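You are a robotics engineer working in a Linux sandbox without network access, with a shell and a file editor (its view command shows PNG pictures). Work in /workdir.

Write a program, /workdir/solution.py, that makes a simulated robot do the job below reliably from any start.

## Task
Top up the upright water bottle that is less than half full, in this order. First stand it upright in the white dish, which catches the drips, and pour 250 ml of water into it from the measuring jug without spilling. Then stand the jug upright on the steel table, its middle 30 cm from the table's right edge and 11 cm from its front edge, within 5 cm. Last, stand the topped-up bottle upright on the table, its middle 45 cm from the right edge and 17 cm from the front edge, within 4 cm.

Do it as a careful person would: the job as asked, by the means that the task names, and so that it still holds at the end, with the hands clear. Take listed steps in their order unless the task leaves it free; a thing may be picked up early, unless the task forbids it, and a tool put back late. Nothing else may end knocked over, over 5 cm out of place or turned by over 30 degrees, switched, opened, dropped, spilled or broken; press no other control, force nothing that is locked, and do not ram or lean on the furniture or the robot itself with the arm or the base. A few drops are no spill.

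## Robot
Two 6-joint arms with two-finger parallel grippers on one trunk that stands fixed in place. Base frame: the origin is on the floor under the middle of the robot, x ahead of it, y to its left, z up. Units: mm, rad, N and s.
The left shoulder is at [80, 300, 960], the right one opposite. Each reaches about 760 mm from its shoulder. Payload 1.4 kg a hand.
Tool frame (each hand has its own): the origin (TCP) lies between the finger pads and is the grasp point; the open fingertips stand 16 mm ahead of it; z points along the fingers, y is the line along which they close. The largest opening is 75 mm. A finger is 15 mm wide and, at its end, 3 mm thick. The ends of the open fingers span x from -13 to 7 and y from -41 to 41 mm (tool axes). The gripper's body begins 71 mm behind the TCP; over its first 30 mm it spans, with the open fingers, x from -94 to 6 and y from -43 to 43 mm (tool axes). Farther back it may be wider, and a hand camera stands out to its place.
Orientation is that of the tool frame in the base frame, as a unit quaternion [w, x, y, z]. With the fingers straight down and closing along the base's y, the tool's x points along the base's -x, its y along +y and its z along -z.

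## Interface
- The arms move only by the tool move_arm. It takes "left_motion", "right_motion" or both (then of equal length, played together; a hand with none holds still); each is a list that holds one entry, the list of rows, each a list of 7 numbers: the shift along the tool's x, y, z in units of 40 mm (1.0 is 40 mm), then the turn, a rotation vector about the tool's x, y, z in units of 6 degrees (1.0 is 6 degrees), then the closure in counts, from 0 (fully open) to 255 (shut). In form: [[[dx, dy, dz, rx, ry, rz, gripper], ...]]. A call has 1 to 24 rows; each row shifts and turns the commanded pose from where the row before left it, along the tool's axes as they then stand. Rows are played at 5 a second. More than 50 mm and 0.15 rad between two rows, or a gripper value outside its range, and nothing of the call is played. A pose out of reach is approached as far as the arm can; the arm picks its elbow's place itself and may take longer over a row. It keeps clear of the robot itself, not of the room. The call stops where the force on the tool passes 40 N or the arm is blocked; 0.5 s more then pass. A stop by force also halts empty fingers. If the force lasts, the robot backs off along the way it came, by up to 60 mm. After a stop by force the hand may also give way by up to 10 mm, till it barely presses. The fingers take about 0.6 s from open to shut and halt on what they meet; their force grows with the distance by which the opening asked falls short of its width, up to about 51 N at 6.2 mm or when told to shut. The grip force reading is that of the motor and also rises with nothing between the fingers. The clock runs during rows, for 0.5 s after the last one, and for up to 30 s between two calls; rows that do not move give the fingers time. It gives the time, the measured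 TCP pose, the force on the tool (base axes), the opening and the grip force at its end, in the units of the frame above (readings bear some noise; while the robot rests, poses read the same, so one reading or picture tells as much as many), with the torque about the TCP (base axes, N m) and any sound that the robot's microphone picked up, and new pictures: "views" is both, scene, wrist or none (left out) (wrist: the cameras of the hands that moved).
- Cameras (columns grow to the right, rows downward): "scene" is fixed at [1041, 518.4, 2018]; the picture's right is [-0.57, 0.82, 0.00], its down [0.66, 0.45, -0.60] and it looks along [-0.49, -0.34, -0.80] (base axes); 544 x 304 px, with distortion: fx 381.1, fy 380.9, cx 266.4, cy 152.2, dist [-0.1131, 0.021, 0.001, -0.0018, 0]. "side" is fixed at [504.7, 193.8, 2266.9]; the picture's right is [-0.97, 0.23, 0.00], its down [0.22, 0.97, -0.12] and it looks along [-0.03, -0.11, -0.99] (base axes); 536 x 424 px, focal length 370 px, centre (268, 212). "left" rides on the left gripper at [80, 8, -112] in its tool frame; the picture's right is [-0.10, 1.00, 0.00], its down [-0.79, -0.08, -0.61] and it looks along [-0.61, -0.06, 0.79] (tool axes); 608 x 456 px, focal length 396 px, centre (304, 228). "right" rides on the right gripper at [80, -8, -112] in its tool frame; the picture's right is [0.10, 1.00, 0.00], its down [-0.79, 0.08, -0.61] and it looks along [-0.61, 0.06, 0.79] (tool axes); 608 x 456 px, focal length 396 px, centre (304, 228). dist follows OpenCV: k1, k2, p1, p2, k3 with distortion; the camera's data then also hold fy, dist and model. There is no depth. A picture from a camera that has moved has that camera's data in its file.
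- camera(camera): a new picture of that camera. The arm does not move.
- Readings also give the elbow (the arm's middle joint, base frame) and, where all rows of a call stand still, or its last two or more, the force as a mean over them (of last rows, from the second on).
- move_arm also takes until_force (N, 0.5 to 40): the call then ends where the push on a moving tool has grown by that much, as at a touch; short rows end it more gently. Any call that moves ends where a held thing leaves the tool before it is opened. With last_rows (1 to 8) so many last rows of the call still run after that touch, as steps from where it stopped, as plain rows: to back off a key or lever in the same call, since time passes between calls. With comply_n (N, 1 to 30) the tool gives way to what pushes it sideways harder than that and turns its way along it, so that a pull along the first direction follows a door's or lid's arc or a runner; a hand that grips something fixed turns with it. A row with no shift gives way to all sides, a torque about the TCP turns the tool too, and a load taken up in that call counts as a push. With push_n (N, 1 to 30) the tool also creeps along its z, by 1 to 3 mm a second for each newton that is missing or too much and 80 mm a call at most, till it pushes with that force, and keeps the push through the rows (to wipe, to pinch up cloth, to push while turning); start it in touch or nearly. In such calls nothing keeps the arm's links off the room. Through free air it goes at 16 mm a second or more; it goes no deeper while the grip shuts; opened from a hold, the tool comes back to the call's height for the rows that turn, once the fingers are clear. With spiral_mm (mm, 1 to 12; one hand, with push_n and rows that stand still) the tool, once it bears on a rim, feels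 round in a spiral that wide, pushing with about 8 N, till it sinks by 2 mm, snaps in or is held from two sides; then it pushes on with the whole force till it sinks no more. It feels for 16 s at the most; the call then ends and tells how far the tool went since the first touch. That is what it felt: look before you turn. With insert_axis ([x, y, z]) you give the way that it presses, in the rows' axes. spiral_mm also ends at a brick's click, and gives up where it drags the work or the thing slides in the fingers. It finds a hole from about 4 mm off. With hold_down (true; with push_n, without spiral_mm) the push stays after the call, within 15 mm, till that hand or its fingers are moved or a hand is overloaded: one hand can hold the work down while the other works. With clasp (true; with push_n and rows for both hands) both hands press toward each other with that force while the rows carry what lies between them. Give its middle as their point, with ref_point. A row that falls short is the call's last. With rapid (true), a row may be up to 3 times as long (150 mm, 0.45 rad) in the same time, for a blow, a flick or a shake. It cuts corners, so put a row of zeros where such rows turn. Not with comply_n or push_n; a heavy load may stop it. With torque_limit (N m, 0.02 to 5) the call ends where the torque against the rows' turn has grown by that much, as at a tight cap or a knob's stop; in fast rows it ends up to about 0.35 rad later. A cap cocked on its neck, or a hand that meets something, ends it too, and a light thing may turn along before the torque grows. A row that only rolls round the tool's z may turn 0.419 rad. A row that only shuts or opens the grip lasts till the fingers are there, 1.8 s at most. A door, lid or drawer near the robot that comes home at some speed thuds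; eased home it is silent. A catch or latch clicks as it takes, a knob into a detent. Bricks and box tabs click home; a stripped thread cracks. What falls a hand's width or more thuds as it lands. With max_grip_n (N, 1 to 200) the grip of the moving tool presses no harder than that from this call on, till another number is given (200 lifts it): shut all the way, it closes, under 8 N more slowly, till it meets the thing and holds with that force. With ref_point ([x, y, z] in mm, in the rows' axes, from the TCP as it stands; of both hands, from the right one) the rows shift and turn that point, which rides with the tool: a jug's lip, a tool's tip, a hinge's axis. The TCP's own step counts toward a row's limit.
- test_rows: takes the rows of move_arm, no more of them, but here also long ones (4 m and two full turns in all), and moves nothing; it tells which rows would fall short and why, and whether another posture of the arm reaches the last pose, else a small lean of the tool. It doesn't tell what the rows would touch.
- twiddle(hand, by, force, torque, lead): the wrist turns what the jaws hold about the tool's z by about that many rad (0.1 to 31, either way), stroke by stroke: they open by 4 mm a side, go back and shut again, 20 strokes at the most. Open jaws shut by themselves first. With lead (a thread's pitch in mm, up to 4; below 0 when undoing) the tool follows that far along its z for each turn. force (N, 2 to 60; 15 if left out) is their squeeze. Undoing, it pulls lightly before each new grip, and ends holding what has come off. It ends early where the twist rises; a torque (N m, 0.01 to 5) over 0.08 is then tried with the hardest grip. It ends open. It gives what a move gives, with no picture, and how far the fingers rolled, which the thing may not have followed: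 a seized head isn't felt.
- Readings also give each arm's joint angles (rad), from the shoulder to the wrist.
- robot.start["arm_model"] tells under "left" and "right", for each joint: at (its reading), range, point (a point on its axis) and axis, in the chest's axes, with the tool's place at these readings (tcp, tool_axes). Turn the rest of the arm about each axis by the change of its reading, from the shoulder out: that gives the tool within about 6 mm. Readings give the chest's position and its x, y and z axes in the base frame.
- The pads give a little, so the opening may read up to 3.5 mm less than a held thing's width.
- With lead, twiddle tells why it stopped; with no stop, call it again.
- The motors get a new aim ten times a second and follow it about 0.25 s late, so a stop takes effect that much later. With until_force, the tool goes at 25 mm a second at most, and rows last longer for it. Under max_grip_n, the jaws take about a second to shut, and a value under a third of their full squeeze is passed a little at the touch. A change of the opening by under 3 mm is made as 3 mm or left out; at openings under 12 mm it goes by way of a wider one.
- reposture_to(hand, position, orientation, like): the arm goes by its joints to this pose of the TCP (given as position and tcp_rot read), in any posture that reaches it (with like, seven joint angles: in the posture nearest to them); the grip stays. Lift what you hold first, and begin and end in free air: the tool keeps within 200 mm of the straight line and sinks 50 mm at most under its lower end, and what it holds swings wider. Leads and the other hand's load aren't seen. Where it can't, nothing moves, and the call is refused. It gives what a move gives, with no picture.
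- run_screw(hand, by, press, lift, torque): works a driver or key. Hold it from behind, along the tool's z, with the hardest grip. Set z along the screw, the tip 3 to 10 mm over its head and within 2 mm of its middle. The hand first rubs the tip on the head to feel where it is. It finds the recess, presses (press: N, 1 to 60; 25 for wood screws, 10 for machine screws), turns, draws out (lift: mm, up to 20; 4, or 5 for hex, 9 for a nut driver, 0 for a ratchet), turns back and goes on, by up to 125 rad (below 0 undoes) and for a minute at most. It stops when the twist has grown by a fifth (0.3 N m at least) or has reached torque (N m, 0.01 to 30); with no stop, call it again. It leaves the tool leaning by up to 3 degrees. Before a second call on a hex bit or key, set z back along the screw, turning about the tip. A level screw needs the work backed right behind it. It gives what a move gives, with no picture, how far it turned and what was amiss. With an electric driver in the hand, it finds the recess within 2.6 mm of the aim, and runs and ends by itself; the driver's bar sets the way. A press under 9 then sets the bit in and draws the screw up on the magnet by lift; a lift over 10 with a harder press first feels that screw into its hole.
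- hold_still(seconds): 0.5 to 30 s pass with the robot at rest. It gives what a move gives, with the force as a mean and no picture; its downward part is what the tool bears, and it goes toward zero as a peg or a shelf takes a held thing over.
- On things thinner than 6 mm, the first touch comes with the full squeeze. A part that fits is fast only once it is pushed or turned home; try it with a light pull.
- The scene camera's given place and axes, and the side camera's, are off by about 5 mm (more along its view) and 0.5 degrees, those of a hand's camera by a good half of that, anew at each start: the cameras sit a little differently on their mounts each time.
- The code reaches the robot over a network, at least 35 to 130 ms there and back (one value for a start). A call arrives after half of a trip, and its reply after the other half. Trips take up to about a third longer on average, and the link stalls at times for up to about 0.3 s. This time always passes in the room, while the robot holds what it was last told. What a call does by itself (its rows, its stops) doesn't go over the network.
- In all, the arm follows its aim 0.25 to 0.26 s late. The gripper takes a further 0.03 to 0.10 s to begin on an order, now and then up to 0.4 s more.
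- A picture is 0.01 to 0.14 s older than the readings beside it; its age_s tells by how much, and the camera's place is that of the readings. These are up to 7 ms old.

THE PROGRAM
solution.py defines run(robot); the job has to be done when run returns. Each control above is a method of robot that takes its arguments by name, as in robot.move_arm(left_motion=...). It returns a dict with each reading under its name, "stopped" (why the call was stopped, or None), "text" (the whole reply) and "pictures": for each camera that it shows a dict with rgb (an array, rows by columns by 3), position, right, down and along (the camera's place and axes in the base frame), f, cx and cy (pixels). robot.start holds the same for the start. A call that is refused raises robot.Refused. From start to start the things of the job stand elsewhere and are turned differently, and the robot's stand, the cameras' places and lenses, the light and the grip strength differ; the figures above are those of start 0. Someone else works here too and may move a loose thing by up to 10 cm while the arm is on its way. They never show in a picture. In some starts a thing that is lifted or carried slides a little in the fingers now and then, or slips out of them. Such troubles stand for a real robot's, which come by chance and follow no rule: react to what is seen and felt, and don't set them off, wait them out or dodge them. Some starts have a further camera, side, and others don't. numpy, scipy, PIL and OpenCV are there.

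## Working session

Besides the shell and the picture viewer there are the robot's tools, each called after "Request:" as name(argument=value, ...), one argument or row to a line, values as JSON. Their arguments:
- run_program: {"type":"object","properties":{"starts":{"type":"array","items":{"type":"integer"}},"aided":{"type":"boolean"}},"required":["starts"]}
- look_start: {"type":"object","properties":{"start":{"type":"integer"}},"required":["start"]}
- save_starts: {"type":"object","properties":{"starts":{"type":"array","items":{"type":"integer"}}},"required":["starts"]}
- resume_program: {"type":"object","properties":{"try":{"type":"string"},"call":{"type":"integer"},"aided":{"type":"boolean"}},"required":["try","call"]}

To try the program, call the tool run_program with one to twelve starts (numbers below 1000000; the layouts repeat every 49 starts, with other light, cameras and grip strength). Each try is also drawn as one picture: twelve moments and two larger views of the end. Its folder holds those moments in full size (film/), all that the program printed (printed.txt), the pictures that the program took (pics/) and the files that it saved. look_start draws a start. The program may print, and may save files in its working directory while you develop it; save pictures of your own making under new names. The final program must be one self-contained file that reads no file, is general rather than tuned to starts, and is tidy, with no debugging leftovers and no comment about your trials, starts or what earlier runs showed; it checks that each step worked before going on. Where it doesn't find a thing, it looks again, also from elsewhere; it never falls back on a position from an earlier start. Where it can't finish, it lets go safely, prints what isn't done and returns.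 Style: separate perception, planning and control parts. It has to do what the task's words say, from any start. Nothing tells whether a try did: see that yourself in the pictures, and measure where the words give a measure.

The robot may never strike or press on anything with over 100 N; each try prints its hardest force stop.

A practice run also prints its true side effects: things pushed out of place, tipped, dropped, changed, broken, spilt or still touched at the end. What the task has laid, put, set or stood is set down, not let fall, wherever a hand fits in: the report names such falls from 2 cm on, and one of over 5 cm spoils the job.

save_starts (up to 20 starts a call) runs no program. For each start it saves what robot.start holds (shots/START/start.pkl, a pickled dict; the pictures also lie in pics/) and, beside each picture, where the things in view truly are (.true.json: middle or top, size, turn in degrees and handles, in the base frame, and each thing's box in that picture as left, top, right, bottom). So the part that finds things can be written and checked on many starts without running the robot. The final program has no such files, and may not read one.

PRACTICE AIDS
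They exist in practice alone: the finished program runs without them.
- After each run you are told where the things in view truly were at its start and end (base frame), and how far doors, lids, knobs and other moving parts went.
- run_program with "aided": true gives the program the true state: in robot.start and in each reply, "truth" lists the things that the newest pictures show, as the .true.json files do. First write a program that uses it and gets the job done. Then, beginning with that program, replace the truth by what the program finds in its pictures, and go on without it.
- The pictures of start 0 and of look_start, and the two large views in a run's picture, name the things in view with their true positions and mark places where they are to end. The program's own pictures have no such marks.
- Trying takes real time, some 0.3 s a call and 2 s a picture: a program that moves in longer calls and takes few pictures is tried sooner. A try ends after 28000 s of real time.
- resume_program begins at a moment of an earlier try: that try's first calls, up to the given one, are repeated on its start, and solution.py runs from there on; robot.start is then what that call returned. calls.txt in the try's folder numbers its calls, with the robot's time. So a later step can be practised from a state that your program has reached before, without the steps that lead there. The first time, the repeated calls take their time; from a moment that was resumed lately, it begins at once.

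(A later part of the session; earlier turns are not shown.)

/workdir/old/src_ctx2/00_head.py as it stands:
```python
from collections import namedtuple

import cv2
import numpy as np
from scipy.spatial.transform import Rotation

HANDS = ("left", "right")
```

Request:
run_program(
  starts=[0,1,4,6,13,14,21,23,28,35],
)

```text
start 0: the program ran to its end; ended at 33 s after 27 calls; force stops 0; side effects: none; picture: runs/016_start0/film.png
truly, at the start (base frame, mm): part-filled water bottle middle [591.0, 125.0, 1007.0], turned 85.0 degrees; dish top [535.0, 1.0, 894.0], turned -100.0 degrees; measuring jug middle [563.0, -279.0, 962.0], turned 113.0 degrees; filling table apron top [535.0, 120.0, 890.0], turned -90.0 degrees; white plastic dish middle [535.0, 1.0, 910.0], turned -100.0 degrees
truly, at the end (base frame, mm): part-filled water bottle middle [591.0, 125.0, 1007.0], turned 85.0 degrees; dish top [535.0, 1.0, 894.0], turned -100.0 degrees; measuring jug middle [563.0, -279.0, 962.0], turned 113.0 degrees; filling table apron top [535.0, 120.0, 890.0], turned -90.0 degrees; white plastic dish middle [535.0, 1.0, 910.0], turned -100.0 degrees
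truly, parts that move: pump switch turns from 0 (shut) to 90 (open) degrees: -0 at the start, -0 to -0 on the way, -0 at the end
a [ 184. -491.  981.] [-0.9  -0.28  2.26  0.42  0.84 -0.61] [ 0.1 -0.2 -0.4  0.3  0.3  0.3]
b [ 170. -405. 1223.] [ 0.29 -0.81  2.    0.89  2.02 -1.24] [-0.5 -0.   0.7 -0.7 -0.7  0.5]
c [ 173.  195. 1195.] [ 0.7  -0.14  1.31  1.34  1.8   0.24] [ 0.  -0.3  0.6 -0.2 -0.2 -0.2]
d [ 344. -365. 1310.] [-0.7  -0.08  1.25  1.39  1.23  1.78] [ 0.3 -0.3  0.  -0.2  0.7 -0.1]
e [ 115. -207. 1179.] [-0.14 -0.72  2.18  0.88  0.58  0.98] [-0.4  0.4 -0.6  0.8  0.3 -0. ]
f [ 170.   97. 1153.] [ 0.95 -0.14  1.5   0.9   1.7   0.37] [-0.2 -0.1 -0.6  0.6  0.3 -0. ]
w42left [ 171.   97. 1151.] [ 0.95 -0.14  1.5   0.89  1.7   0.37] [-0.2 -0.1 -0.1  0.3  0.2 -0.1]
w42right [ 115. -207. 1178.] [-0.13 -0.72  2.18  0.88  0.58  0.98] [-0.2  0.3 -0.5  0.5  0.3  0. ]
w25left [ 170.   96. 1151.] [ 0.95 -0.14  1.5   0.89  1.7   0.37] [ 0.1 -0.1 -0.1  0.3  0.3 -0. ]
w25right [ 115. -207. 1178.] [-0.13 -0.72  2.18  0.88  0.57  0.98] [-0.2  0.3 -0.5  0.4  0.2  0. ]
w10left [ 170.   96. 1151.] [ 0.95 -0.14  1.5   0.89  1.7   0.37] [ 0.  -0.1 -0.1  0.3  0.3 -0. ]
w10right [ 115. -207. 1178.] [-0.13 -0.72  2.18  0.88  0.57  0.98] [-0.2  0.3 -0.4  0.4  0.2  0. ]

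start 1: the program ran to its end; ended at 24 s after 14 calls; force stops 0; side effects: none; picture: runs/016_start1/film.png
truly, at the start (base frame, mm): part-filled water bottle middle [651.0, 177.0, 1007.0], turned -153.0 degrees; dish top [595.0, 60.0, 894.0], turned -90.0 degrees; measuring jug middle [742.0, -191.0, 962.0], turned -58.0 degrees; filling table apron top [635.0, 170.0, 890.0], turned -90.0 degrees; white plastic dish middle [595.0, 60.0, 910.0], turned -90.0 degrees; pump switch middle [684.0, -469.0, 1179.0], turned to -0.0 degrees (shut 0.0, open 90.0); sediment filter bowl middle [714.0, -577.0, 756.0], turned -90.0 degrees
truly, at the end (base frame, mm): part-filled water bottle middle [651.0, 177.0, 1007.0], turned -153.0 degrees; dish top [595.0, 60.0, 894.0], turned -90.0 degrees; measuring jug middle [742.0, -191.0, 962.0], turned -58.0 degrees; filling table apron top [635.0, 170.0, 890.0], turned -90.0 degrees; white plastic dish middle [595.0, 60.0, 910.0], turned -90.0 degrees
truly, parts that move: pump switch turns from 0 (shut) to 90 (open) degrees: -0 at the start, -0 to -0 on the way, -0 at the end
a [ 185. -533.  960.] [-1.04 -0.08  2.16  0.39  0.69 -0.66] [ 0.1 -0.1 -0.5  0.1  0.2  0.3]
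b [ 181. -426. 1142.] [-0.48 -0.37  1.69  1.2   1.08 -0.78] [ 0.2  0.   0.6 -0.8  0.1  0.6]
c [ 170.  169. 1192.] [ 0.78 -0.08  1.26  1.36  1.88  0.34] [-0.6 -0.5  0.8 -0.9 -0.7 -0.7]
d [ 345. -378. 1331.] [-0.73 -0.09  1.28  1.35  1.1   1.91] [ 0.4 -0.2  0.  -0.   0.1 -0.2]
e [ 149. -150. 1208.] [ 0.57 -0.28  1.42  1.27  1.64  0.78] [-0.4 -0.   0.1  0.3 -0.4  0.3]
f [ 177.   65. 1227.] [0.68 0.   1.23 1.25 1.43 1.03] [-0.1 -0.4  0.1  0.6 -0.1 -0.6]

start 4: the program ran to its end; ended at 25 s after 14 calls; force stops 0; side effects: none; picture: runs/016_start4/film.png
truly, at the start (base frame, mm): part-filled water bottle middle [583.0, 86.0, 1007.0], turned -54.0 degrees; dish top [527.0, -60.0, 894.0], turned -99.0 degrees; measuring jug middle [697.0, -314.0, 962.0], turned -56.0 degrees; filling table apron top [585.0, 70.0, 890.0], turned -90.0 degrees; white plastic dish middle [527.0, -60.0, 910.0], turned -99.0 degrees
truly, at the end (base frame, mm): part-filled water bottle middle [583.0, 86.0, 1007.0], turned -54.0 degrees; dish top [527.0, -60.0, 894.0], turned -99.0 degrees; measuring jug middle [697.0, -314.0, 962.0], turned -56.0 degrees; filling table apron top [585.0, 70.0, 890.0], turned -90.0 degrees; white plastic dish middle [527.0, -60.0, 910.0], turned -99.0 degrees
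truly, parts that move: pump switch turns from 0 (shut) to 90 (open) degrees: -0 at the start, -0 to -0 on the way, -0 at the end
a [ 182. -571.  973.] [-1.03 -0.1   2.15  0.35  0.81 -0.86] [ 0.2 -0.7 -0.2  0.6  0.6 -0. ]
b [ 193. -465. 1210.] [-0.35 -0.77  2.    0.83  1.36 -1.54] [-0.2  0.6  0.3 -0.8 -0.2  0.4]
c [ 268.  327. 1340.] [ 0.53 -0.61  1.74  0.79  1.87 -1.87] [ 0.6 -0.2 -0.5  1.   0.7  0.7]
d [ 365. -431. 1343.] [-0.02  0.01  1.2   1.27  2.1  -1.92] [-0.3 -0.7  1.  -0.9 -0.5  0.2]
e [ 327. -231. 1385.] [ 0.74 -0.18  1.26  1.01  2.03 -1.86] [-0.1  0.   0.5  0.5 -0.4 -0.1]
f [ 189.  101. 1143.] [ 0.89 -0.12  1.52  0.86  1.64  0.3 ] [-0.4  0.4 -0.6  0.3  0.1 -0.3]

start 6: the program ran to its end; ended at 23 s after 14 calls; force stops 0; side effects: none; picture: runs/016_start6/film.png
truly, at the start (base frame, mm): part-filled water bottle middle [706.0, 164.0, 1007.0], turned -64.0 degrees; dish top [685.0, 37.0, 894.0], turned -2.0 degrees; measuring jug middle [679.0, -208.0, 962.0], turned 122.0 degrees; filling table apron top [635.0, 170.0, 890.0], turned -90.0 degrees; white plastic dish middle [685.0, 37.0, 910.0], turned -2.0 degrees; pump switch middle [684.0, -469.0, 1179.0], turned to -0.0 degrees (shut 0.0, open 90.0); sediment filter bowl middle [714.0, -577.0, 756.0], turned -90.0 degrees
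truly, at the end (base frame, mm): part-filled water bottle middle [706.0, 164.0, 1007.0], turned -64.0 degrees; dish top [685.0, 37.0, 894.0], turned -2.0 degrees; measuring jug middle [679.0, -208.0, 962.0], turned 122.0 degrees; filling table apron top [635.0, 170.0, 890.0], turned -90.0 degrees
truly, parts that move: pump switch turns from 0 (shut) to 90 (open) degrees: -0 at the start, -0 to -0 on the way, -0 at the end
a [ 185. -531.  966.] [-0.98 -0.15  2.22  0.32  0.82 -0.66] [ 0.7 -0.4 -0.1 -0.4  0.8  0.7]
b [ 179. -423. 1138.] [-0.48 -0.37  1.7   1.2   1.07 -0.76] [-0.6  0.1  1.  -0.6 -0.6 -0.2]
c [ 183.  225. 1182.] [ 0.6  -0.22  1.44  1.25  1.75  0.09] [-0.7  0.2  0.8 -0.5 -0.8 -0.3]
d [ 350. -384. 1334.] [-0.74 -0.04  1.21  1.38  1.09  1.89] [ 0.1 -0.1  0.4 -0.4 -0.1 -0.5]
e [ 143. -228. 1168.] [-0.22 -0.57  2.19  0.85  0.45  0.88] [-0.5  0.1 -0.4  1.1  0.3 -0.4]
f [ 167.  124. 1161.] [ 0.91 -0.2   1.51  0.95  1.65  0.3 ] [-0.4 -0.4 -0.5  0.7  0.1 -0.1]

start 13: the program ran to its end; ended at 25 s after 15 calls; force stops 0; side effects: none; picture: runs/016_start13/film.png
truly, at the start (base frame, mm): part-filled water bottle middle [602.0, 85.0, 1007.0], turned -111.0 degrees; dish top [592.0, -68.0, 894.0], turned -119.0 degrees; measuring jug middle [656.0, -255.0, 962.0], turned 86.0 degrees; filling table apron top [585.0, 70.0, 890.0], turned -90.0 degrees; white plastic dish middle [592.0, -68.0, 910.0], turned -119.0 degrees
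truly, at the end (base frame, mm): part-filled water bottle middle [602.0, 85.0, 1007.0], turned -111.0 degrees; dish top [592.0, -68.0, 894.0], turned -119.0 degrees; measuring jug middle [656.0, -255.0, 962.0], turned 86.0 degrees; filling table apron top [585.0, 70.0, 890.0], turned -90.0 degrees; white plastic dish middle [592.0, -68.0, 910.0], turned -119.0 degrees
truly, parts that move: pump switch turns from 0 (shut) to 90 (open) degrees: -0 at the start, -0 to -0 on the way, -0 at the end
a [ 185. -533.  974.] [-1.02 -0.13  2.16  0.4   0.74 -0.68] [ 0.2 -0.2 -1.3  1.4  0.5 -0. ]
b [ 182. -427. 1217.] [ 0.04 -0.83  2.04  0.83  1.76 -1.4 ] [-1.7  0.3  0.5 -0.4 -1.7 -0.3]
c [ 193.  247. 1168.] [ 0.48 -0.29  1.54  1.16  1.63 -0.03] [-0.  -0.   1.2 -1.1  0.  -0.2]
d [ 357. -385. 1331.] [-0.73  0.03  1.1   1.4   1.12  1.77] [ 0.1  0.1 -0.2  0.1  0.3 -0.2]
e [ 128. -194. 1245.] [-0.06 -0.58  1.88  1.07  0.68  1.09] [ 0.5  0.1 -0.2 -0.2  1.   1.4]
f [ 137.  222. 1221.] [ 0.35 -0.3   1.35  1.38  1.24  0.31] [ 0.6 -0.2  0.8 -0.6  0.7 -0.2]

start 14: the program ran to its end; ended at 23 s after 14 calls; force stops 0; side effects: none; picture: runs/016_start14/film.png
truly, at the start (base frame, mm): part-filled water bottle middle [584.0, 134.0, 1007.0], turned 167.0 degrees; dish top [559.0, -16.0, 894.0], turned -151.0 degrees; measuring jug middle [636.0, -260.0, 962.0], turned -56.0 degrees; white plastic dish middle [559.0, -16.0, 910.0], turned -151.0 degrees; pump switch middle [634.0, -519.0, 1179.0], turned to -0.0 degrees (shut 0.0, open 90.0); sediment filter bowl middle [664.0, -627.0, 756.0], turned -90.0 degrees
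truly, at the end (base frame, mm): part-filled water bottle middle [584.0, 134.0, 1007.0], turned 167.0 degrees; dish top [559.0, -16.0, 894.0], turned -151.0 degrees; measuring jug middle [636.0, -260.0, 962.0], turned -56.0 degrees; filling table apron top [585.0, 120.0, 890.0], turned -90.0 degrees; white plastic dish middle [559.0, -16.0, 910.0], turned -151.0 degrees
truly, parts that move: pump switch turns from 0 (shut) to 90 (open) degrees: -0 at the start, -0 to -0 on the way, -0 at the end
a [ 182. -533.  988.] [-1.02 -0.09  2.05  0.6   0.71 -0.76] [ 0.2 -0.7  0.   0.   0.4  0.2]
b [ 174. -407. 1083.] [-0.48 -0.55  2.02  0.94  1.01 -0.68] [-0.1  0.5  0.4 -0.6 -0.3 -0.1]
c [ 176.  211. 1180.] [ 0.64 -0.22  1.43  1.25  1.76  0.17] [-0.4  0.3  0.4 -0.1 -0.8 -0.3]
d [ 347. -383. 1326.] [-0.74 -0.08  1.28  1.35  1.09  1.88] [ 0.3 -0.5  0.9 -0.6 -0.2 -0.3]
e [ 147. -140. 1191.] [ 0.64 -0.3   1.5   1.21  1.72  0.82] [-0.   0.6 -0.6  0.5 -0.4  0.6]
f [ 169.  125. 1158.] [ 0.88 -0.2   1.53  0.93  1.62  0.31] [ 0.  -0.4 -0.2  0.6  0.4 -0.1]

start 21: the program ran to its end; ended at 36 s after 27 calls; force stops 0; side effects: none; picture: runs/016_start21/film.png
truly, at the start (base frame, mm): part-filled water bottle middle [541.0, 88.0, 1007.0], turned 112.0 degrees; dish top [553.0, -40.0, 894.0], turned -86.0 degrees; measuring jug middle [527.0, -339.0, 962.0], turned -64.0 degrees; filling table apron top [535.0, 70.0, 890.0], turned -90.0 degrees; white plastic dish middle [553.0, -40.0, 910.0], turned -86.0 degrees
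truly, at the end (base frame, mm): part-filled water bottle middle [541.0, 88.0, 1007.0], turned 112.0 degrees; dish top [553.0, -40.0, 894.0], turned -86.0 degrees; measuring jug middle [527.0, -339.0, 962.0], turned -64.0 degrees; filling table apron top [535.0, 70.0, 890.0], turned -90.0 degrees; white plastic dish middle [553.0, -40.0, 910.0], turned -86.0 degrees
truly, parts that move: pump switch turns from 0 (shut) to 90 (open) degrees: -0 at the start, -0 to -0 on the way, -0 at the end
a [ 187. -568.  917.] [-1.12  0.01  2.28  0.09  0.58 -0.74] [ 0.4 -1.6 -0.   1.1  0.7  0.6]
b [ 177. -475. 1199.] [-0.51 -0.8   2.02  0.87  1.2  -1.59] [ 0.6 -0.2  0.7 -0.6  0.6  0.9]
c [ 182.  254. 1149.] [ 0.44 -0.39  1.69  1.08  1.57 -0.01] [-0.2  0.   0.2  0.7 -0.1  0.2]
d [ 345. -377. 1334.] [-0.72 -0.09  1.26  1.35  1.1   1.91] [ 0.1 -0.4  0.3 -0.2  0.5 -0.7]
e [ 189. -148. 1144.] [ 0.81 -0.13  1.52  1.06  1.91  0.31] [-0.2 -0.4 -0.4  0.4 -0.2  0.2]
f [ 261.  227. 1246.] [ 0.98 -0.36  1.72  0.79  2.15 -1.12] [-0.3 -0.3 -0.1  0.5 -0.3  0.1]
w42left [ 262.  227. 1245.] [ 0.98 -0.36  1.72  0.79  2.15 -1.12] [-0.4 -0.2 -0.1  0.5 -0.4  0.1]
w42right [ 189. -148. 1143.] [ 0.82 -0.13  1.52  1.06  1.91  0.31] [ 0.  -0.3 -0.3  0.4  0.   0.2]
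w25left [ 262.  227. 1245.] [ 0.98 -0.36  1.72  0.79  2.15 -1.12] [-0.3 -0.2 -0.1  0.5 -0.3  0.2]
w25right [ 190. -148. 1143.] [ 0.81 -0.13  1.52  1.06  1.91  0.31] [-0.1 -0.2 -0.3  0.4  0.   0.2]
w10left [ 262.  227. 1245.] [ 0.98 -0.36  1.72  0.79  2.15 -1.12] [-0.3 -0.2 -0.1  0.5 -0.3  0.1]
w10right [ 190. -147. 1143.] [ 0.81 -0.13  1.52  1.06  1.91  0.31] [-0.1 -0.2 -0.3  0.1  0.   0.2]

start 23: the program ran to its end; ended at 27 s after 15 calls; force stops 0; side effects: none; picture: runs/016_start23/film.png
truly, at the start (base frame, mm): part-filled water bottle middle [677.0, 189.0, 1007.0], turned -60.0 degrees; dish top [534.0, 140.0, 894.0], turned -56.0 degrees; measuring jug middle [567.0, -149.0, 962.0], turned -81.0 degrees; filling table apron top [585.0, 170.0, 890.0], turned -90.0 degrees; white plastic dish middle [534.0, 140.0, 910.0], turned -56.0 degrees; sediment filter bowl middle [664.0, -577.0, 756.0], turned -90.0 degrees; pump switch middle [634.0, -469.0, 1179.0], turned to -0.0 degrees (shut 0.0, open 90.0)
truly, at the end (base frame, mm): part-filled water bottle middle [677.0, 189.0, 1007.0], turned -60.0 degrees; dish top [534.0, 140.0, 894.0], turned -56.0 degrees; measuring jug middle [567.0, -149.0, 962.0], turned -81.0 degrees; filling table apron top [585.0, 170.0, 890.0], turned -90.0 degrees; white plastic dish middle [534.0, 140.0, 910.0], turned -56.0 degrees
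truly, parts that move: pump switch turns from 0 (shut) to 90 (open) degrees: -0 at the start, -0 to -0 on the way, -0 at the end
a [ 183. -532.  960.] [-1.06 -0.08  2.16  0.39  0.66 -0.64] [-0.2 -0.5 -0.7  0.9  0.4 -0.2]
b [ 176. -472. 1222.] [-0.46 -0.75  1.91  0.94  1.27 -1.58] [-0.9  0.4  0.5 -0.7 -0.6 -0.1]
c [ 170.  182. 1177.] [ 0.77 -0.16  1.4   1.27  1.87  0.29] [ 0.  -0.5  1.4 -0.9 -0.5 -0.2]
d [ 346. -380. 1327.] [-0.74 -0.08  1.27  1.35  1.1   1.88] [ 0.1 -0.5  1.  -0.7  0.5 -0.5]
e [ 154. -149. 1225.] [ 0.54 -0.21  1.3   1.35  1.59  0.78] [-0.4  0.   0.3 -0.2 -0.6  0.2]
f [ 178.  113. 1157.] [ 0.91 -0.13  1.46  0.96  1.68  0.29] [-0.4 -0.4  0.3  0.3  0.1  0.1]

start 28: the program ran to its end; ended at 25 s after 14 calls; force stops 0; side effects: none; picture: runs/016_start28/film.png
truly, at the start (base frame, mm): part-filled water bottle middle [664.0, 81.0, 1007.0], turned -47.0 degrees; dish top [672.0, -63.0, 894.0], turned 159.0 degrees; measuring jug middle [596.0, -278.0, 962.0], turned 120.0 degrees; filling table apron top [635.0, 70.0, 890.0], turned -90.0 degrees; white plastic dish middle [672.0, -63.0, 910.0], turned 159.0 degrees
truly, at the end (base frame, mm): part-filled water bottle middle [664.0, 81.0, 1007.0], turned -47.0 degrees; dish top [672.0, -63.0, 894.0], turned 159.0 degrees; measuring jug middle [596.0, -278.0, 962.0], turned 120.0 degrees; filling table apron top [635.0, 70.0, 890.0], turned -90.0 degrees; white plastic dish middle [672.0, -63.0, 910.0], turned 159.0 degrees
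truly, parts that move: pump switch turns from 0 (shut) to 90 (open) degrees: -0 at the start, -0 to -0 on the way, -0 at the end
a [ 182. -586.  938.] [-1.11  0.12  2.    0.88  0.54 -1.5 ] [-0.1 -0.2 -0.6  0.9  0.6 -0.8]
b [ 154. -518.  920.] [-1.2   0.06  2.13  1.02  0.36 -1.46] [ 0.2  1.1 -0.9  0.5  0.7 -0.9]
c [ 188.  170. 1178.] [ 0.73 -0.07  1.33  1.28  1.84  0.29] [-0.2  0.   0.5 -0.7 -0.5 -0.5]
d [ 354. -378. 1339.] [-0.71 -0.04  1.18  1.39  1.1   1.91] [-0.2 -0.1 -0.1  0.  -0.4 -0.3]
e [ 174. -168. 1173.] [ 0.82 -0.14  1.4   1.22  1.9   0.28] [-0.2 -0.1 -0.4  0.6 -0.4  0.4]
f [  65.  209. 1183.] [ 0.79 -0.63  1.66  1.22  1.6   0.58] [-0.4  0.5 -0.7  0.3  0.1 -0.5]

start 35: the program ran to its end; ended at 24 s after 14 calls; force stops 0; side effects: none; picture: runs/016_start35/film.png
truly, at the start (base frame, mm): part-filled water bottle middle [600.0, 132.0, 1007.0], turned 180.0 degrees; dish top [524.0, -2.0, 894.0], turned 81.0 degrees; measuring jug middle [620.0, -182.0, 962.0], turned -103.0 degrees; filling table apron top [585.0, 120.0, 890.0], turned -90.0 degrees; white plastic dish middle [524.0, -2.0, 910.0], turned 81.0 degrees; pump switch middle [634.0, -519.0, 1179.0], turned to -0.0 degrees (shut 0.0, open 90.0); sediment filter bowl middle [664.0, -627.0, 756.0], turned -90.0 degrees
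truly, at the end (base frame, mm): part-filled water bottle middle [600.0, 132.0, 1007.0], turned 180.0 degrees; dish top [524.0, -2.0, 894.0], turned 81.0 degrees; measuring jug middle [620.0, -182.0, 962.0], turned -103.0 degrees; filling table apron top [585.0, 120.0, 890.0], turned -90.0 degrees; white plastic dish middle [524.0, -2.0, 910.0], turned 81.0 degrees
truly, parts that move: pump switch turns from 0 (shut) to 90 (open) degrees: -0 at the start, -0 to -0 on the way, -0 at the end
a [ 212. -668.  921.] [-1.19  0.52  1.52  1.07  0.38 -1.58] [ 0.2 -0.7 -0.1  0.3  0.6  0.2]
b [ 180. -417. 1085.] [-0.52 -0.48  1.98  0.98  0.96 -0.74] [-0.2  0.4 -0.3  0.4 -0.2 -0.5]
c [ 166.  271. 1180.] [ 0.44 -0.4   1.55  1.23  1.61 -0.08] [-0.5  0.2  0.4 -0.3 -0.6 -0.1]
d [ 351. -388. 1332.] [-0.74 -0.06  1.25  1.35  1.08  1.92] [ 0.2 -0.4  0.4 -0.2 -0.2 -0.4]
e [ 124. -205. 1174.] [-0.12 -0.71  2.22  0.79  0.57  1.05] [-0.3  0.3 -0.2  0.2  0.5  0.2]
f [ 191.   82. 1139.] [ 0.9  -0.07  1.51  0.83  1.62  0.36] [-0.4 -0.5  0.5  0.3 -0.3 -0.5]
```

```bash
cd /workdir; ls; wc -l src/*.py
```

```text
__pycache__
build.sh
cal1.pkl
cal1.py
cal2.py
cal3.py
cal4.py
cal5.pkl
cal5.py
cal6.py
cal7.py
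ctl0.py
ctl1.py
ctl2.py
dev.py
ex1.py
ex2.py
ex3.py
ex4.py
ex5.py
ex6.py
ex7.py
ex8.py
kin.py
mock.py
mock0.py
mont.py
old
par.pkl
pics
runs
shots
solution.py
src
start0
summ.py
t1.py
t10.py
t11.py
t2.py
t3.py
t4.py
t5.py
t6.py
t7.py
t8.py
t9.py
v
wd.py
   26 src/00_head.py
  194 src/10_geometry.py
  207 src/20_shapes.py
  265 src/30_edges.py
  187 src/50_world.py
   93 src/55_lookout.py
  347 src/60_plan.py
  122 src/70_arm.py
   31 src/80_skills.py
 1472 total
```

```bash
cd /workdir; cat src/00_head.py src/10_geometry.py src/20_shapes.py
```

```text
"""Tops up the part-filled water bottle with 250 ml from the measuring jug.

Perception fits the contours of the dish, the bottle, the jug and the table to the pictures of
the hand cameras, and one filter estimates their places together with the errors of both arms.
Planning picks views, grips, places and routes from that estimate. Control moves the soft arms,
pours by the water level seen in the bottle, and checks each step before it takes the next.
Units: mm, rad, N, s and ml.
"""
from collections import namedtuple

import cv2
import numpy as np
from scipy.linalg import block_diag
from scipy.spatial.transform import Rotation

HANDS = ("left", "right")
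AMOUNT = 250.0
JUG_GOAL, JUG_LEEWAY = np.array([110.0, 300.0, 0.0]), 50.0  # from the table's front right corner
BOTTLE_GOAL, BOTTLE_LEEWAY = np.array([170.0, 450.0, 0.0]), 40.0
DISH_LEEWAY = 50.0


class Setback(Exception):
    """A step did not work out; the job looks again and plans anew."""


# ======================================================================================
# Geometry (poses are 4 by 4 frames, or arrays of them)
# ======================================================================================

rad = np.radians
UP = np.array([0.0, 0.0, 1.0])


def norm(v):
    return np.sqrt(np.einsum("...c,...c->...", v, v))


def unit(v):
    v = np.asarray(v, float)
    return v / (norm(v)[..., None] + 1e-12)


def wrap(angle):
    return (angle + np.pi) % (2 * np.pi) - np.pi


def heading(angle):
    return np.stack([np.cos(angle), np.sin(angle), np.zeros(np.shape(angle))], -1)


def bearing(v):
    return np.arctan2(v[..., 1], v[..., 0])


def skew(v):
    return np.cross(np.eye(3), np.asarray(v)[..., None, :])


def rotation(vector):
    angle = norm(np.asarray(vector, float))[..., None, None]
    cross = skew(unit(vector))
    return np.eye(3) + np.sin(angle) * cross + (1 - np.cos(angle)) * cross @ cross


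def nearest_rotation(matrix):
    u, _, vt = np.linalg.svd(matrix)
    return u @ vt


def pose(position=(0, 0, 0), axes=np.eye(3)):
    result = np.zeros(np.broadcast_shapes(np.shape(position)[:-1], np.shape(axes)[:-2]) + (4, 4))
    result[..., :3, :3], result[..., :3, 3], result[..., 3, 3] = axes, position, 1
    return result


def origin(frame):
    return frame[..., :3, 3]


def inverse(frame):
    back = frame[..., :3, :3].swapaxes(-1, -2)
    return pose(-(back @ frame[..., :3, 3:])[..., 0], back)


def apply(frame, points):
    points = np.asarray(points, float)
    moved = np.atleast_2d(points) @ frame[..., :3, :3].swapaxes(-1, -2) + frame[..., None, :3, 3]
    return moved[..., 0, :] if points.ndim == 1 else moved


def shifted(frame, shift):
    return pose(origin(frame) + shift, frame[..., :3, :3])


def nudged(frame, step):
    """The frame after a shift (3 numbers) and a turn (3 numbers) along its own axes."""
    return frame @ pose(step[..., :3], rotation(step[..., 3:]))


def step_between(a, b):
    """The step for which nudged(a, step) is b."""
    change = inverse(a) @ b
    turn = Rotation.from_matrix(change[..., :3, :3].reshape(-1, 3, 3)).as_rotvec()
    return np.concatenate([origin(change), turn.reshape(origin(change).shape)], -1)


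def line_between(a, b, count):
    """So many poses on the straight way from a to b, without a itself."""
    shares = np.arange(1, count + 1)[:, None] / count
    return nudged(a[..., None, :, :], step_between(a, b)[..., None, :] * shares)


def adjoint(frame):
    """Turns a small step along the frame's own axes into one along the outer axes."""
    axes = frame[:3, :3]
    return np.block([[axes, skew(origin(frame)) @ axes], [np.zeros((3, 3)), axes]])


def standing(position, yaw=0.0):
    return pose(position, rotation(np.multiply.outer(yaw, UP)))


def yaw_of(frame):
    return bearing(frame[..., :3, 0])


def tilt_of(frame):
    return np.arccos(np.clip(frame[..., 2, 2], -1, 1))


def apart(a, b):
    """The level distance between two points."""
    return norm((a - b)[..., :2])


def tool_pose(position, azimuth, pitch):
    """A tool that points toward the azimuth, dips by the pitch and closes level."""
    return standing(position, azimuth) @ pose(axes=rotation(np.multiply.outer(pitch + np.pi / 2, (0, 1, 0))))


def combinations(*choices):
    """For each list of choices, its value in every combination with the others."""
    return [grid.ravel() for grid in np.meshgrid(*choices, indexing="ij")]


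def lattice(xs, ys, zs=(0,)):
    return np.stack(combinations(xs, ys, zs), 1).astype(float)


def circle(radius, height, count):
    """Points of a level circle, with their outward directions."""
    outward = heading(np.arange(count) * 2 * np.pi / count)
    return outward * radius + UP * height, outward


def resampled(line, spacing):
    """Evenly spaced points of a polyline, with its directions there."""
    line = np.asarray(line, float)
    length = np.r_[0, np.cumsum(norm(np.diff(line, axis=0)))]
    at = np.linspace(0, length[-1], int(length[-1] / spacing) + 2)
    points = np.stack([np.interp(at, length, column) for column in line.T], 1)
    return points, unit(np.gradient(points, axis=0))


class Chain:
    """The joints of one arm. A posture is six joint angles."""
    JOINTS = [0, 1, 3, 4, 5, 6]
    STIFFNESS = np.array([80, 80, 80, 10, 10, 10]) * 1e3  # N mm for each rad
    LEAST_ELBOW = 0.5

    def __init__(self, model, chest):
        def column(key):
            return np.array(model[key], float)[self.JOINTS]

        self.zero = column("at")
        self.low, self.high = column("range").T
        self.low[2] = self.LEAST_ELBOW
        self.points, self.axes = apply(chest, column("point")), unit(column("axis") @ chest[:3, :3].T)
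        self.tool = chest @ pose(model["tcp"], nearest_rotation(np.transpose(model["tool_axes"])))
        self.screws = np.zeros((6, 4, 4))
        self.screws[:, :3, :3], self.screws[:, :3, 3] = skew(self.axes), np.cross(self.points, self.axes)

    def forward(self, posture):
        """The tool's pose, and a point and the direction of each joint's axis."""
        angles = (posture - self.zero)[..., None, None]
        moves = np.eye(4) + np.sin(angles) * self.screws + (1 - np.cos(angles)) * (self.screws @ self.screws)
        for k in range(1, 6):
            moves[..., k, :, :] = moves[..., k - 1, :, :] @ moves[..., k, :, :]
        turns = moves[..., :3, :3]
        return (moves[..., 5, :, :] @ self.tool, (turns @ self.points[..., None])[..., 0] + origin(moves),
                (turns @ self.axes[..., None])[..., 0])

    def solve(self, tools):
        """The postures for these tool poses, joint ranges aside, and by how much they miss."""
        posture = np.broadcast_to([0, 0.4, 1.5, 0.2, np.pi / 2, 0], tools.shape[:-2] + (6,)).copy()
        wrist = apply(tools, (-43, 0, -200))
        turn = bearing(wrist - self.points[0]) - bearing(self.points[3] - self.points[0])
        posture[..., 0] = self.zero[0] + turn * self.axes[0, 2]
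        for _ in range(12):
            tool, points, axes = self.forward(posture)
            twist = np.cross(tool[..., :3, :3], tools[..., :3, :3], axis=-2).sum(-1) / 2
            error = np.concatenate([origin(tools) - origin(tool), 200 * twist], -1)
            if norm(error).max() < 0.02:
                break
            rows = np.concatenate([np.cross(axes, origin(tool)[..., None, :] - points), 200 * axes], -1)
            step = np.linalg.solve(rows @ rows.swapaxes(-1, -2) + 25 * np.eye(6), rows @ error[..., None])[..., 0]
            posture += step / np.maximum(np.abs(step).max(-1, keepdims=True) / 0.6, 1)
            posture[..., 2] = np.maximum(posture[..., 2], self.LEAST_ELBOW - 0.15)
        return posture, norm(error)

    def margin(self, posture):
        return np.minimum(posture - self.low, self.high - posture).min(-1)

    def sag(self, posture, centre):
        """How far each joint gives way to 1 N that hangs at this point of the tool."""
        tool, points, axes = self.forward(posture)
        return np.cross(axes, origin(tool @ pose(centre))[..., None, :] - points)[..., 2] / self.STIFFNESS


# ======================================================================================
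# Perception: the shapes of the things (origin in the middle of the foot, z up)
# ======================================================================================

EDGE, BRIGHT, BLUE, RIDGE = range(4)  # how a contour shows in a picture


def labelled(points, normals, kind):
    """A contour: its points, their outward normals across the line of sight, and their kinds."""
    return points, normals, np.full(len(points), kind)


def curve_contour(eye, points, directions, outward, kind):
    normals = unit(np.cross(points - eye, directions))
    normals *= np.where((normals * outward).sum(1) < 0, -1, 1)[:, None]
    return labelled(points, normals, kind)


def ring_contour(eye, radius, height, count, kind):
    points, outward = circle(radius, height, count)
    return curve_contour(eye, points, np.cross(UP, outward), outward, kind)


def joined(*contours):
    return [np.concatenate(column) for column in zip(*contours)]


def chosen(contour, keep):
    return [column[keep] for column in contour]


class Solid:
    """A body of revolution, given by (radius, height) pairs from the foot up."""
    HULL = ()  # upright cylinders (x, radius, bottom, top) that enclose the whole thing
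    MIDDLE = np.zeros(3)
    ROUND = True

    def __init__(self, profile, spacing):
        self.samples, directions = resampled(profile, spacing)
        self.slopes = -directions[:, 0] / np.maximum(directions[:, 1], 1e-3)
        self.skin = np.concatenate([circle(radius, height, radius // 7 + 1)[0] + (x, 0, 0)
                                    for x, radius, bottom, top in self.HULL
                                    for height in np.linspace(bottom, top, (top - bottom) // 70 + 2)])

    def radius_at(self, height):
        return np.interp(height, self.samples[:, 1], self.samples[:, 0], left=-99, right=-99)

    def distance(self, points):
        x, radius, bottom, top = np.transpose(self.HULL)
        beside = np.hypot(points[..., :1] - x, points[..., 1:2]) - radius
        beyond = np.maximum(bottom - points[..., 2:], points[..., 2:] - top)
        return box_distance(np.stack([beside, beyond], -1)).min(-1)

    def covers(self, eye, points, margin, in_front=True):
        """Whether the lines of sight to the points pass through the body."""
        rays = points - eye
        radii, heights = self.samples.T
        rise = np.where(np.abs(rays[:, 2:]) < 1e-6, 1e-6, rays[:, 2:])
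        nearest = -(rays[:, :2] @ eye[:2])[:, None] / (rays[:, :2] ** 2).sum(1, keepdims=True)
        reach = np.c_[(heights - eye[2]) / rise, nearest]
        limits = np.c_[np.broadcast_to(radii, (len(rays), len(radii))), self.radius_at(eye[2] + nearest * rise)]
        inside = (norm(eye[:2] + reach[..., None] * rays[:, None, :2]) < limits + margin) & (reach > 0)
        return (inside & (reach < 1) if in_front else inside).any(1)

    def silhouette(self, eye, kind):
        radii, heights = self.samples.T
        cosine = (radii - self.slopes * (eye[2] - heights)) / max(norm(eye[:2]), 1e-3)
        keep = np.tile(np.abs(cosine) < 1, 2)
        half = np.arccos(np.clip(cosine, -1, 1))
        outward = heading(bearing(eye) + np.r_[half, -half])[:, :2]
        points = np.c_[outward * np.tile(radii, 2)[:, None], np.tile(heights, 2)][keep]
        return labelled(points, unit(np.c_[outward, np.tile(self.slopes, 2)])[keep], kind)

    def outer(self, eye, *contours):
        """Those contour points that stand against the background."""
        contour = joined(*contours)
        return chosen(contour, ~self.covers(eye, contour[0], -0.4, in_front=False))


def box_distance(excess):
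    """The signed distance to a box, from how far a point lies outside it along each axis."""
    return norm(np.maximum(excess, 0)) + np.minimum(excess.max(-1), 0)


class Dish(Solid):
    HULL = [(0, 61, 0, 41)]
    FLOOR = np.array([0.0, 0.0, 4.0])
    SLACK = 22.0  # between its wall and a bottle in its middle

    def __init__(self):
        super().__init__([(50.7, 0), (58.5, 38)], 5)

    def contours(self, eye):
        return joined(ring_contour(eye, 61.2, 40, 64, BRIGHT),
                      self.outer(eye, self.silhouette(eye, EDGE), ring_contour(eye, 50.7, 0, 28, EDGE)))


class Bottle(Solid):
    HULL = [(0, 32, 0, 195), (0, 16, 195, 233)]
    MOUTH = np.array([0.0, 0.0, 232.5])
    WALL, EMPTY_WEIGHT = 1.5, 0.25

    def __init__(self):
        super().__init__([(28.3, 1.5), (31.7, 6.5), (31.9, 48), (31.6, 86), (31.2, 98), (29.6, 110),
                          (27.6, 122), (25.4, 134), (26.5, 146), (29.1, 158), (31.4, 170), (31.3, 182),
                          (28.5, 192), (22.5, 200), (17.6, 206), (12.2, 211), (12.9, 220), (12.6, 232)], 4)
        self.levels = np.arange(3.0, 232.0)
        self.volumes = np.cumsum(np.pi * (self.radius_at(self.levels) - self.WALL) ** 2) / 1000

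    def volume(self, level):
        return np.interp(level, self.levels, self.volumes)

    def level(self, volume):
        return np.interp(volume, self.volumes, self.levels)

    def contours(self, eye):
        return self.outer(eye, self.silhouette(eye, BLUE), ring_contour(eye, 28.3, 1.2, 36, BLUE),
                          ring_contour(eye, 12.6, 232.5, 32, BLUE))


class Jug(Solid):
    """x points to the spout; the handle's bar stands on the other side."""
    HULL = [(0, 56, 0, 75), (0, 60, 75, 145), (60, 11, 125, 145), (-93, 12, 28, 136), (-72, 12, 122, 137)]
    MIDDLE = np.array([-8.0, 0.0, 0.0])
    LIP = np.array([70.3, 0.0, 144.8])
    FRONT = np.array([LIP, (58.7, 0, 122), (50.6, 0, 0)])  # the wall under the lip
    SLANT, EMPTY_WEIGHT = 0.0675, 1.0
    ROUND = False

    def __init__(self, bare=False):
        """A bare jug has neither spout nor handle, and so looks alike from all sides."""
        super().__init__([(50.6, 1.7), (59.9, 139.3)], 7)
        angles = np.linspace(-np.pi, np.pi, 361)
        spout = 0 * angles if bare else 11.6 * np.exp(-np.abs(angles / 0.3) ** 1.93)
        self.rim = resampled(heading(angles) * (58.6 + spout)[:, None] + UP * self.LIP[2], 4.5)
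        heights = np.r_[8:112:7, 112:143:3][:, None]
        radii = 50.5 + self.SLANT * heights + spout * np.clip((heights - 122) / 22.8, 0, 1) ** 1.2
        self.wall = heading(angles) * radii[..., None] + UP * heights[..., None]
        self.wall_normals = unit(np.cross(np.gradient(self.wall, axis=1), np.gradient(self.wall, axis=0)))
        self.bar = None if bare else resampled(
            [(-60, 0, 129.6), (-84.5, 0, 131), (-93, 0, 127.4), (-96.4, 0, 119), (-93, 0, 32)], 5)
        self.tilts = rad(np.arange(0, 96, 2))
        self.capacities = np.array([self._capacity(tilt) for tilt in self.tilts])

    def _capacity(self, tilt):
        x, z, _ = lattice(np.arange(-59, 60, 2), np.arange(5, 145, 2)).T
        widths = 2 * np.sqrt(np.maximum((47.4 + self.SLANT * z) ** 2 - x ** 2, 0))
        depths = (self.LIP[2] - z) * np.cos(tilt) - (self.LIP[0] - x) * np.sin(tilt)
        return (widths * np.clip(depths / 2 + 0.5, 0, 1)).sum() * 4 / 1000

    def capacity(self, tilt):
        """How much it holds at this tilt."""
        return np.interp(tilt, self.tilts, self.capacities)

    def brimming_tilt(self, volume):
        return np.interp(-volume, -self.capacities, self.tilts)

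    def contours(self, eye):
        points, directions = self.rim
        rim = curve_contour(eye, points, directions, points * (1, 1, 0), RIDGE)
        facing = (self.wall_normals * (self.wall - eye)).sum(-1)
        grazed = np.nonzero(facing[:, 1:] * facing[:, :-1] < 0)
        body = self.outer(eye, labelled(self.wall[grazed], self.wall_normals[grazed], EDGE),
                          ring_contour(eye, 50.6, 1.7, 48, EDGE))
        return joined(rim, body) if self.bar is None else joined(rim, body, self._bar_contour(eye))

    def _bar_contour(self, eye):
        points, directions = self.bar
        across = unit(np.cross(points - eye, directions))
        axes = np.array([5.6, 11.3, 5.6])
        reach = axes ** 2 * across / norm(axes * across)[:, None]
        bar = joined(labelled(points + reach, across, EDGE), labelled(points - reach, -across, EDGE))
        return chosen(bar, ~self.covers(eye, bar[0], 1))


class Lines:
    """Straight edges in the table's top, each from one (x, y) to another."""

    def __init__(self, *lines):
        self.points, self.directions = joined(*(resampled(np.c_[line, (0, 0)], 8) for line in lines))

    def contours(self, eye):
        return curve_contour(eye, self.points, self.directions, np.cross(self.directions, UP), EDGE)


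class Balls:
    """An arm, as far as it hides things."""

    def __init__(self, centres, radii):
        self.centres, self.radii = centres, radii

    def covers(self, eye, points, margin):
        return (self.sight_gaps(eye, points) < margin).any(-1)

    def sight_gaps(self, eye, points):
        """By how much each line of sight misses each ball."""
        rays, centres = (points - eye)[..., None, :], self.centres - eye[..., None, :]
        shares = np.clip((rays * centres).sum(-1) / norm(rays) ** 2, 0, 1)
        return norm(rays * shares[..., None] - centres) - self.radii


DISH, BOTTLE, JUG, BARE_JUG = Dish(), Bottle(), Jug(), Jug(bare=True)
FRONT_EDGE = Lines([(0, 0), (0, 1000)])
RIGHT_EDGE = Lines([(0, 0), (210, 0)], [(0, 38), (380, 38)])
WATER_WEIGHT = 0.00981  # N for each ml
```

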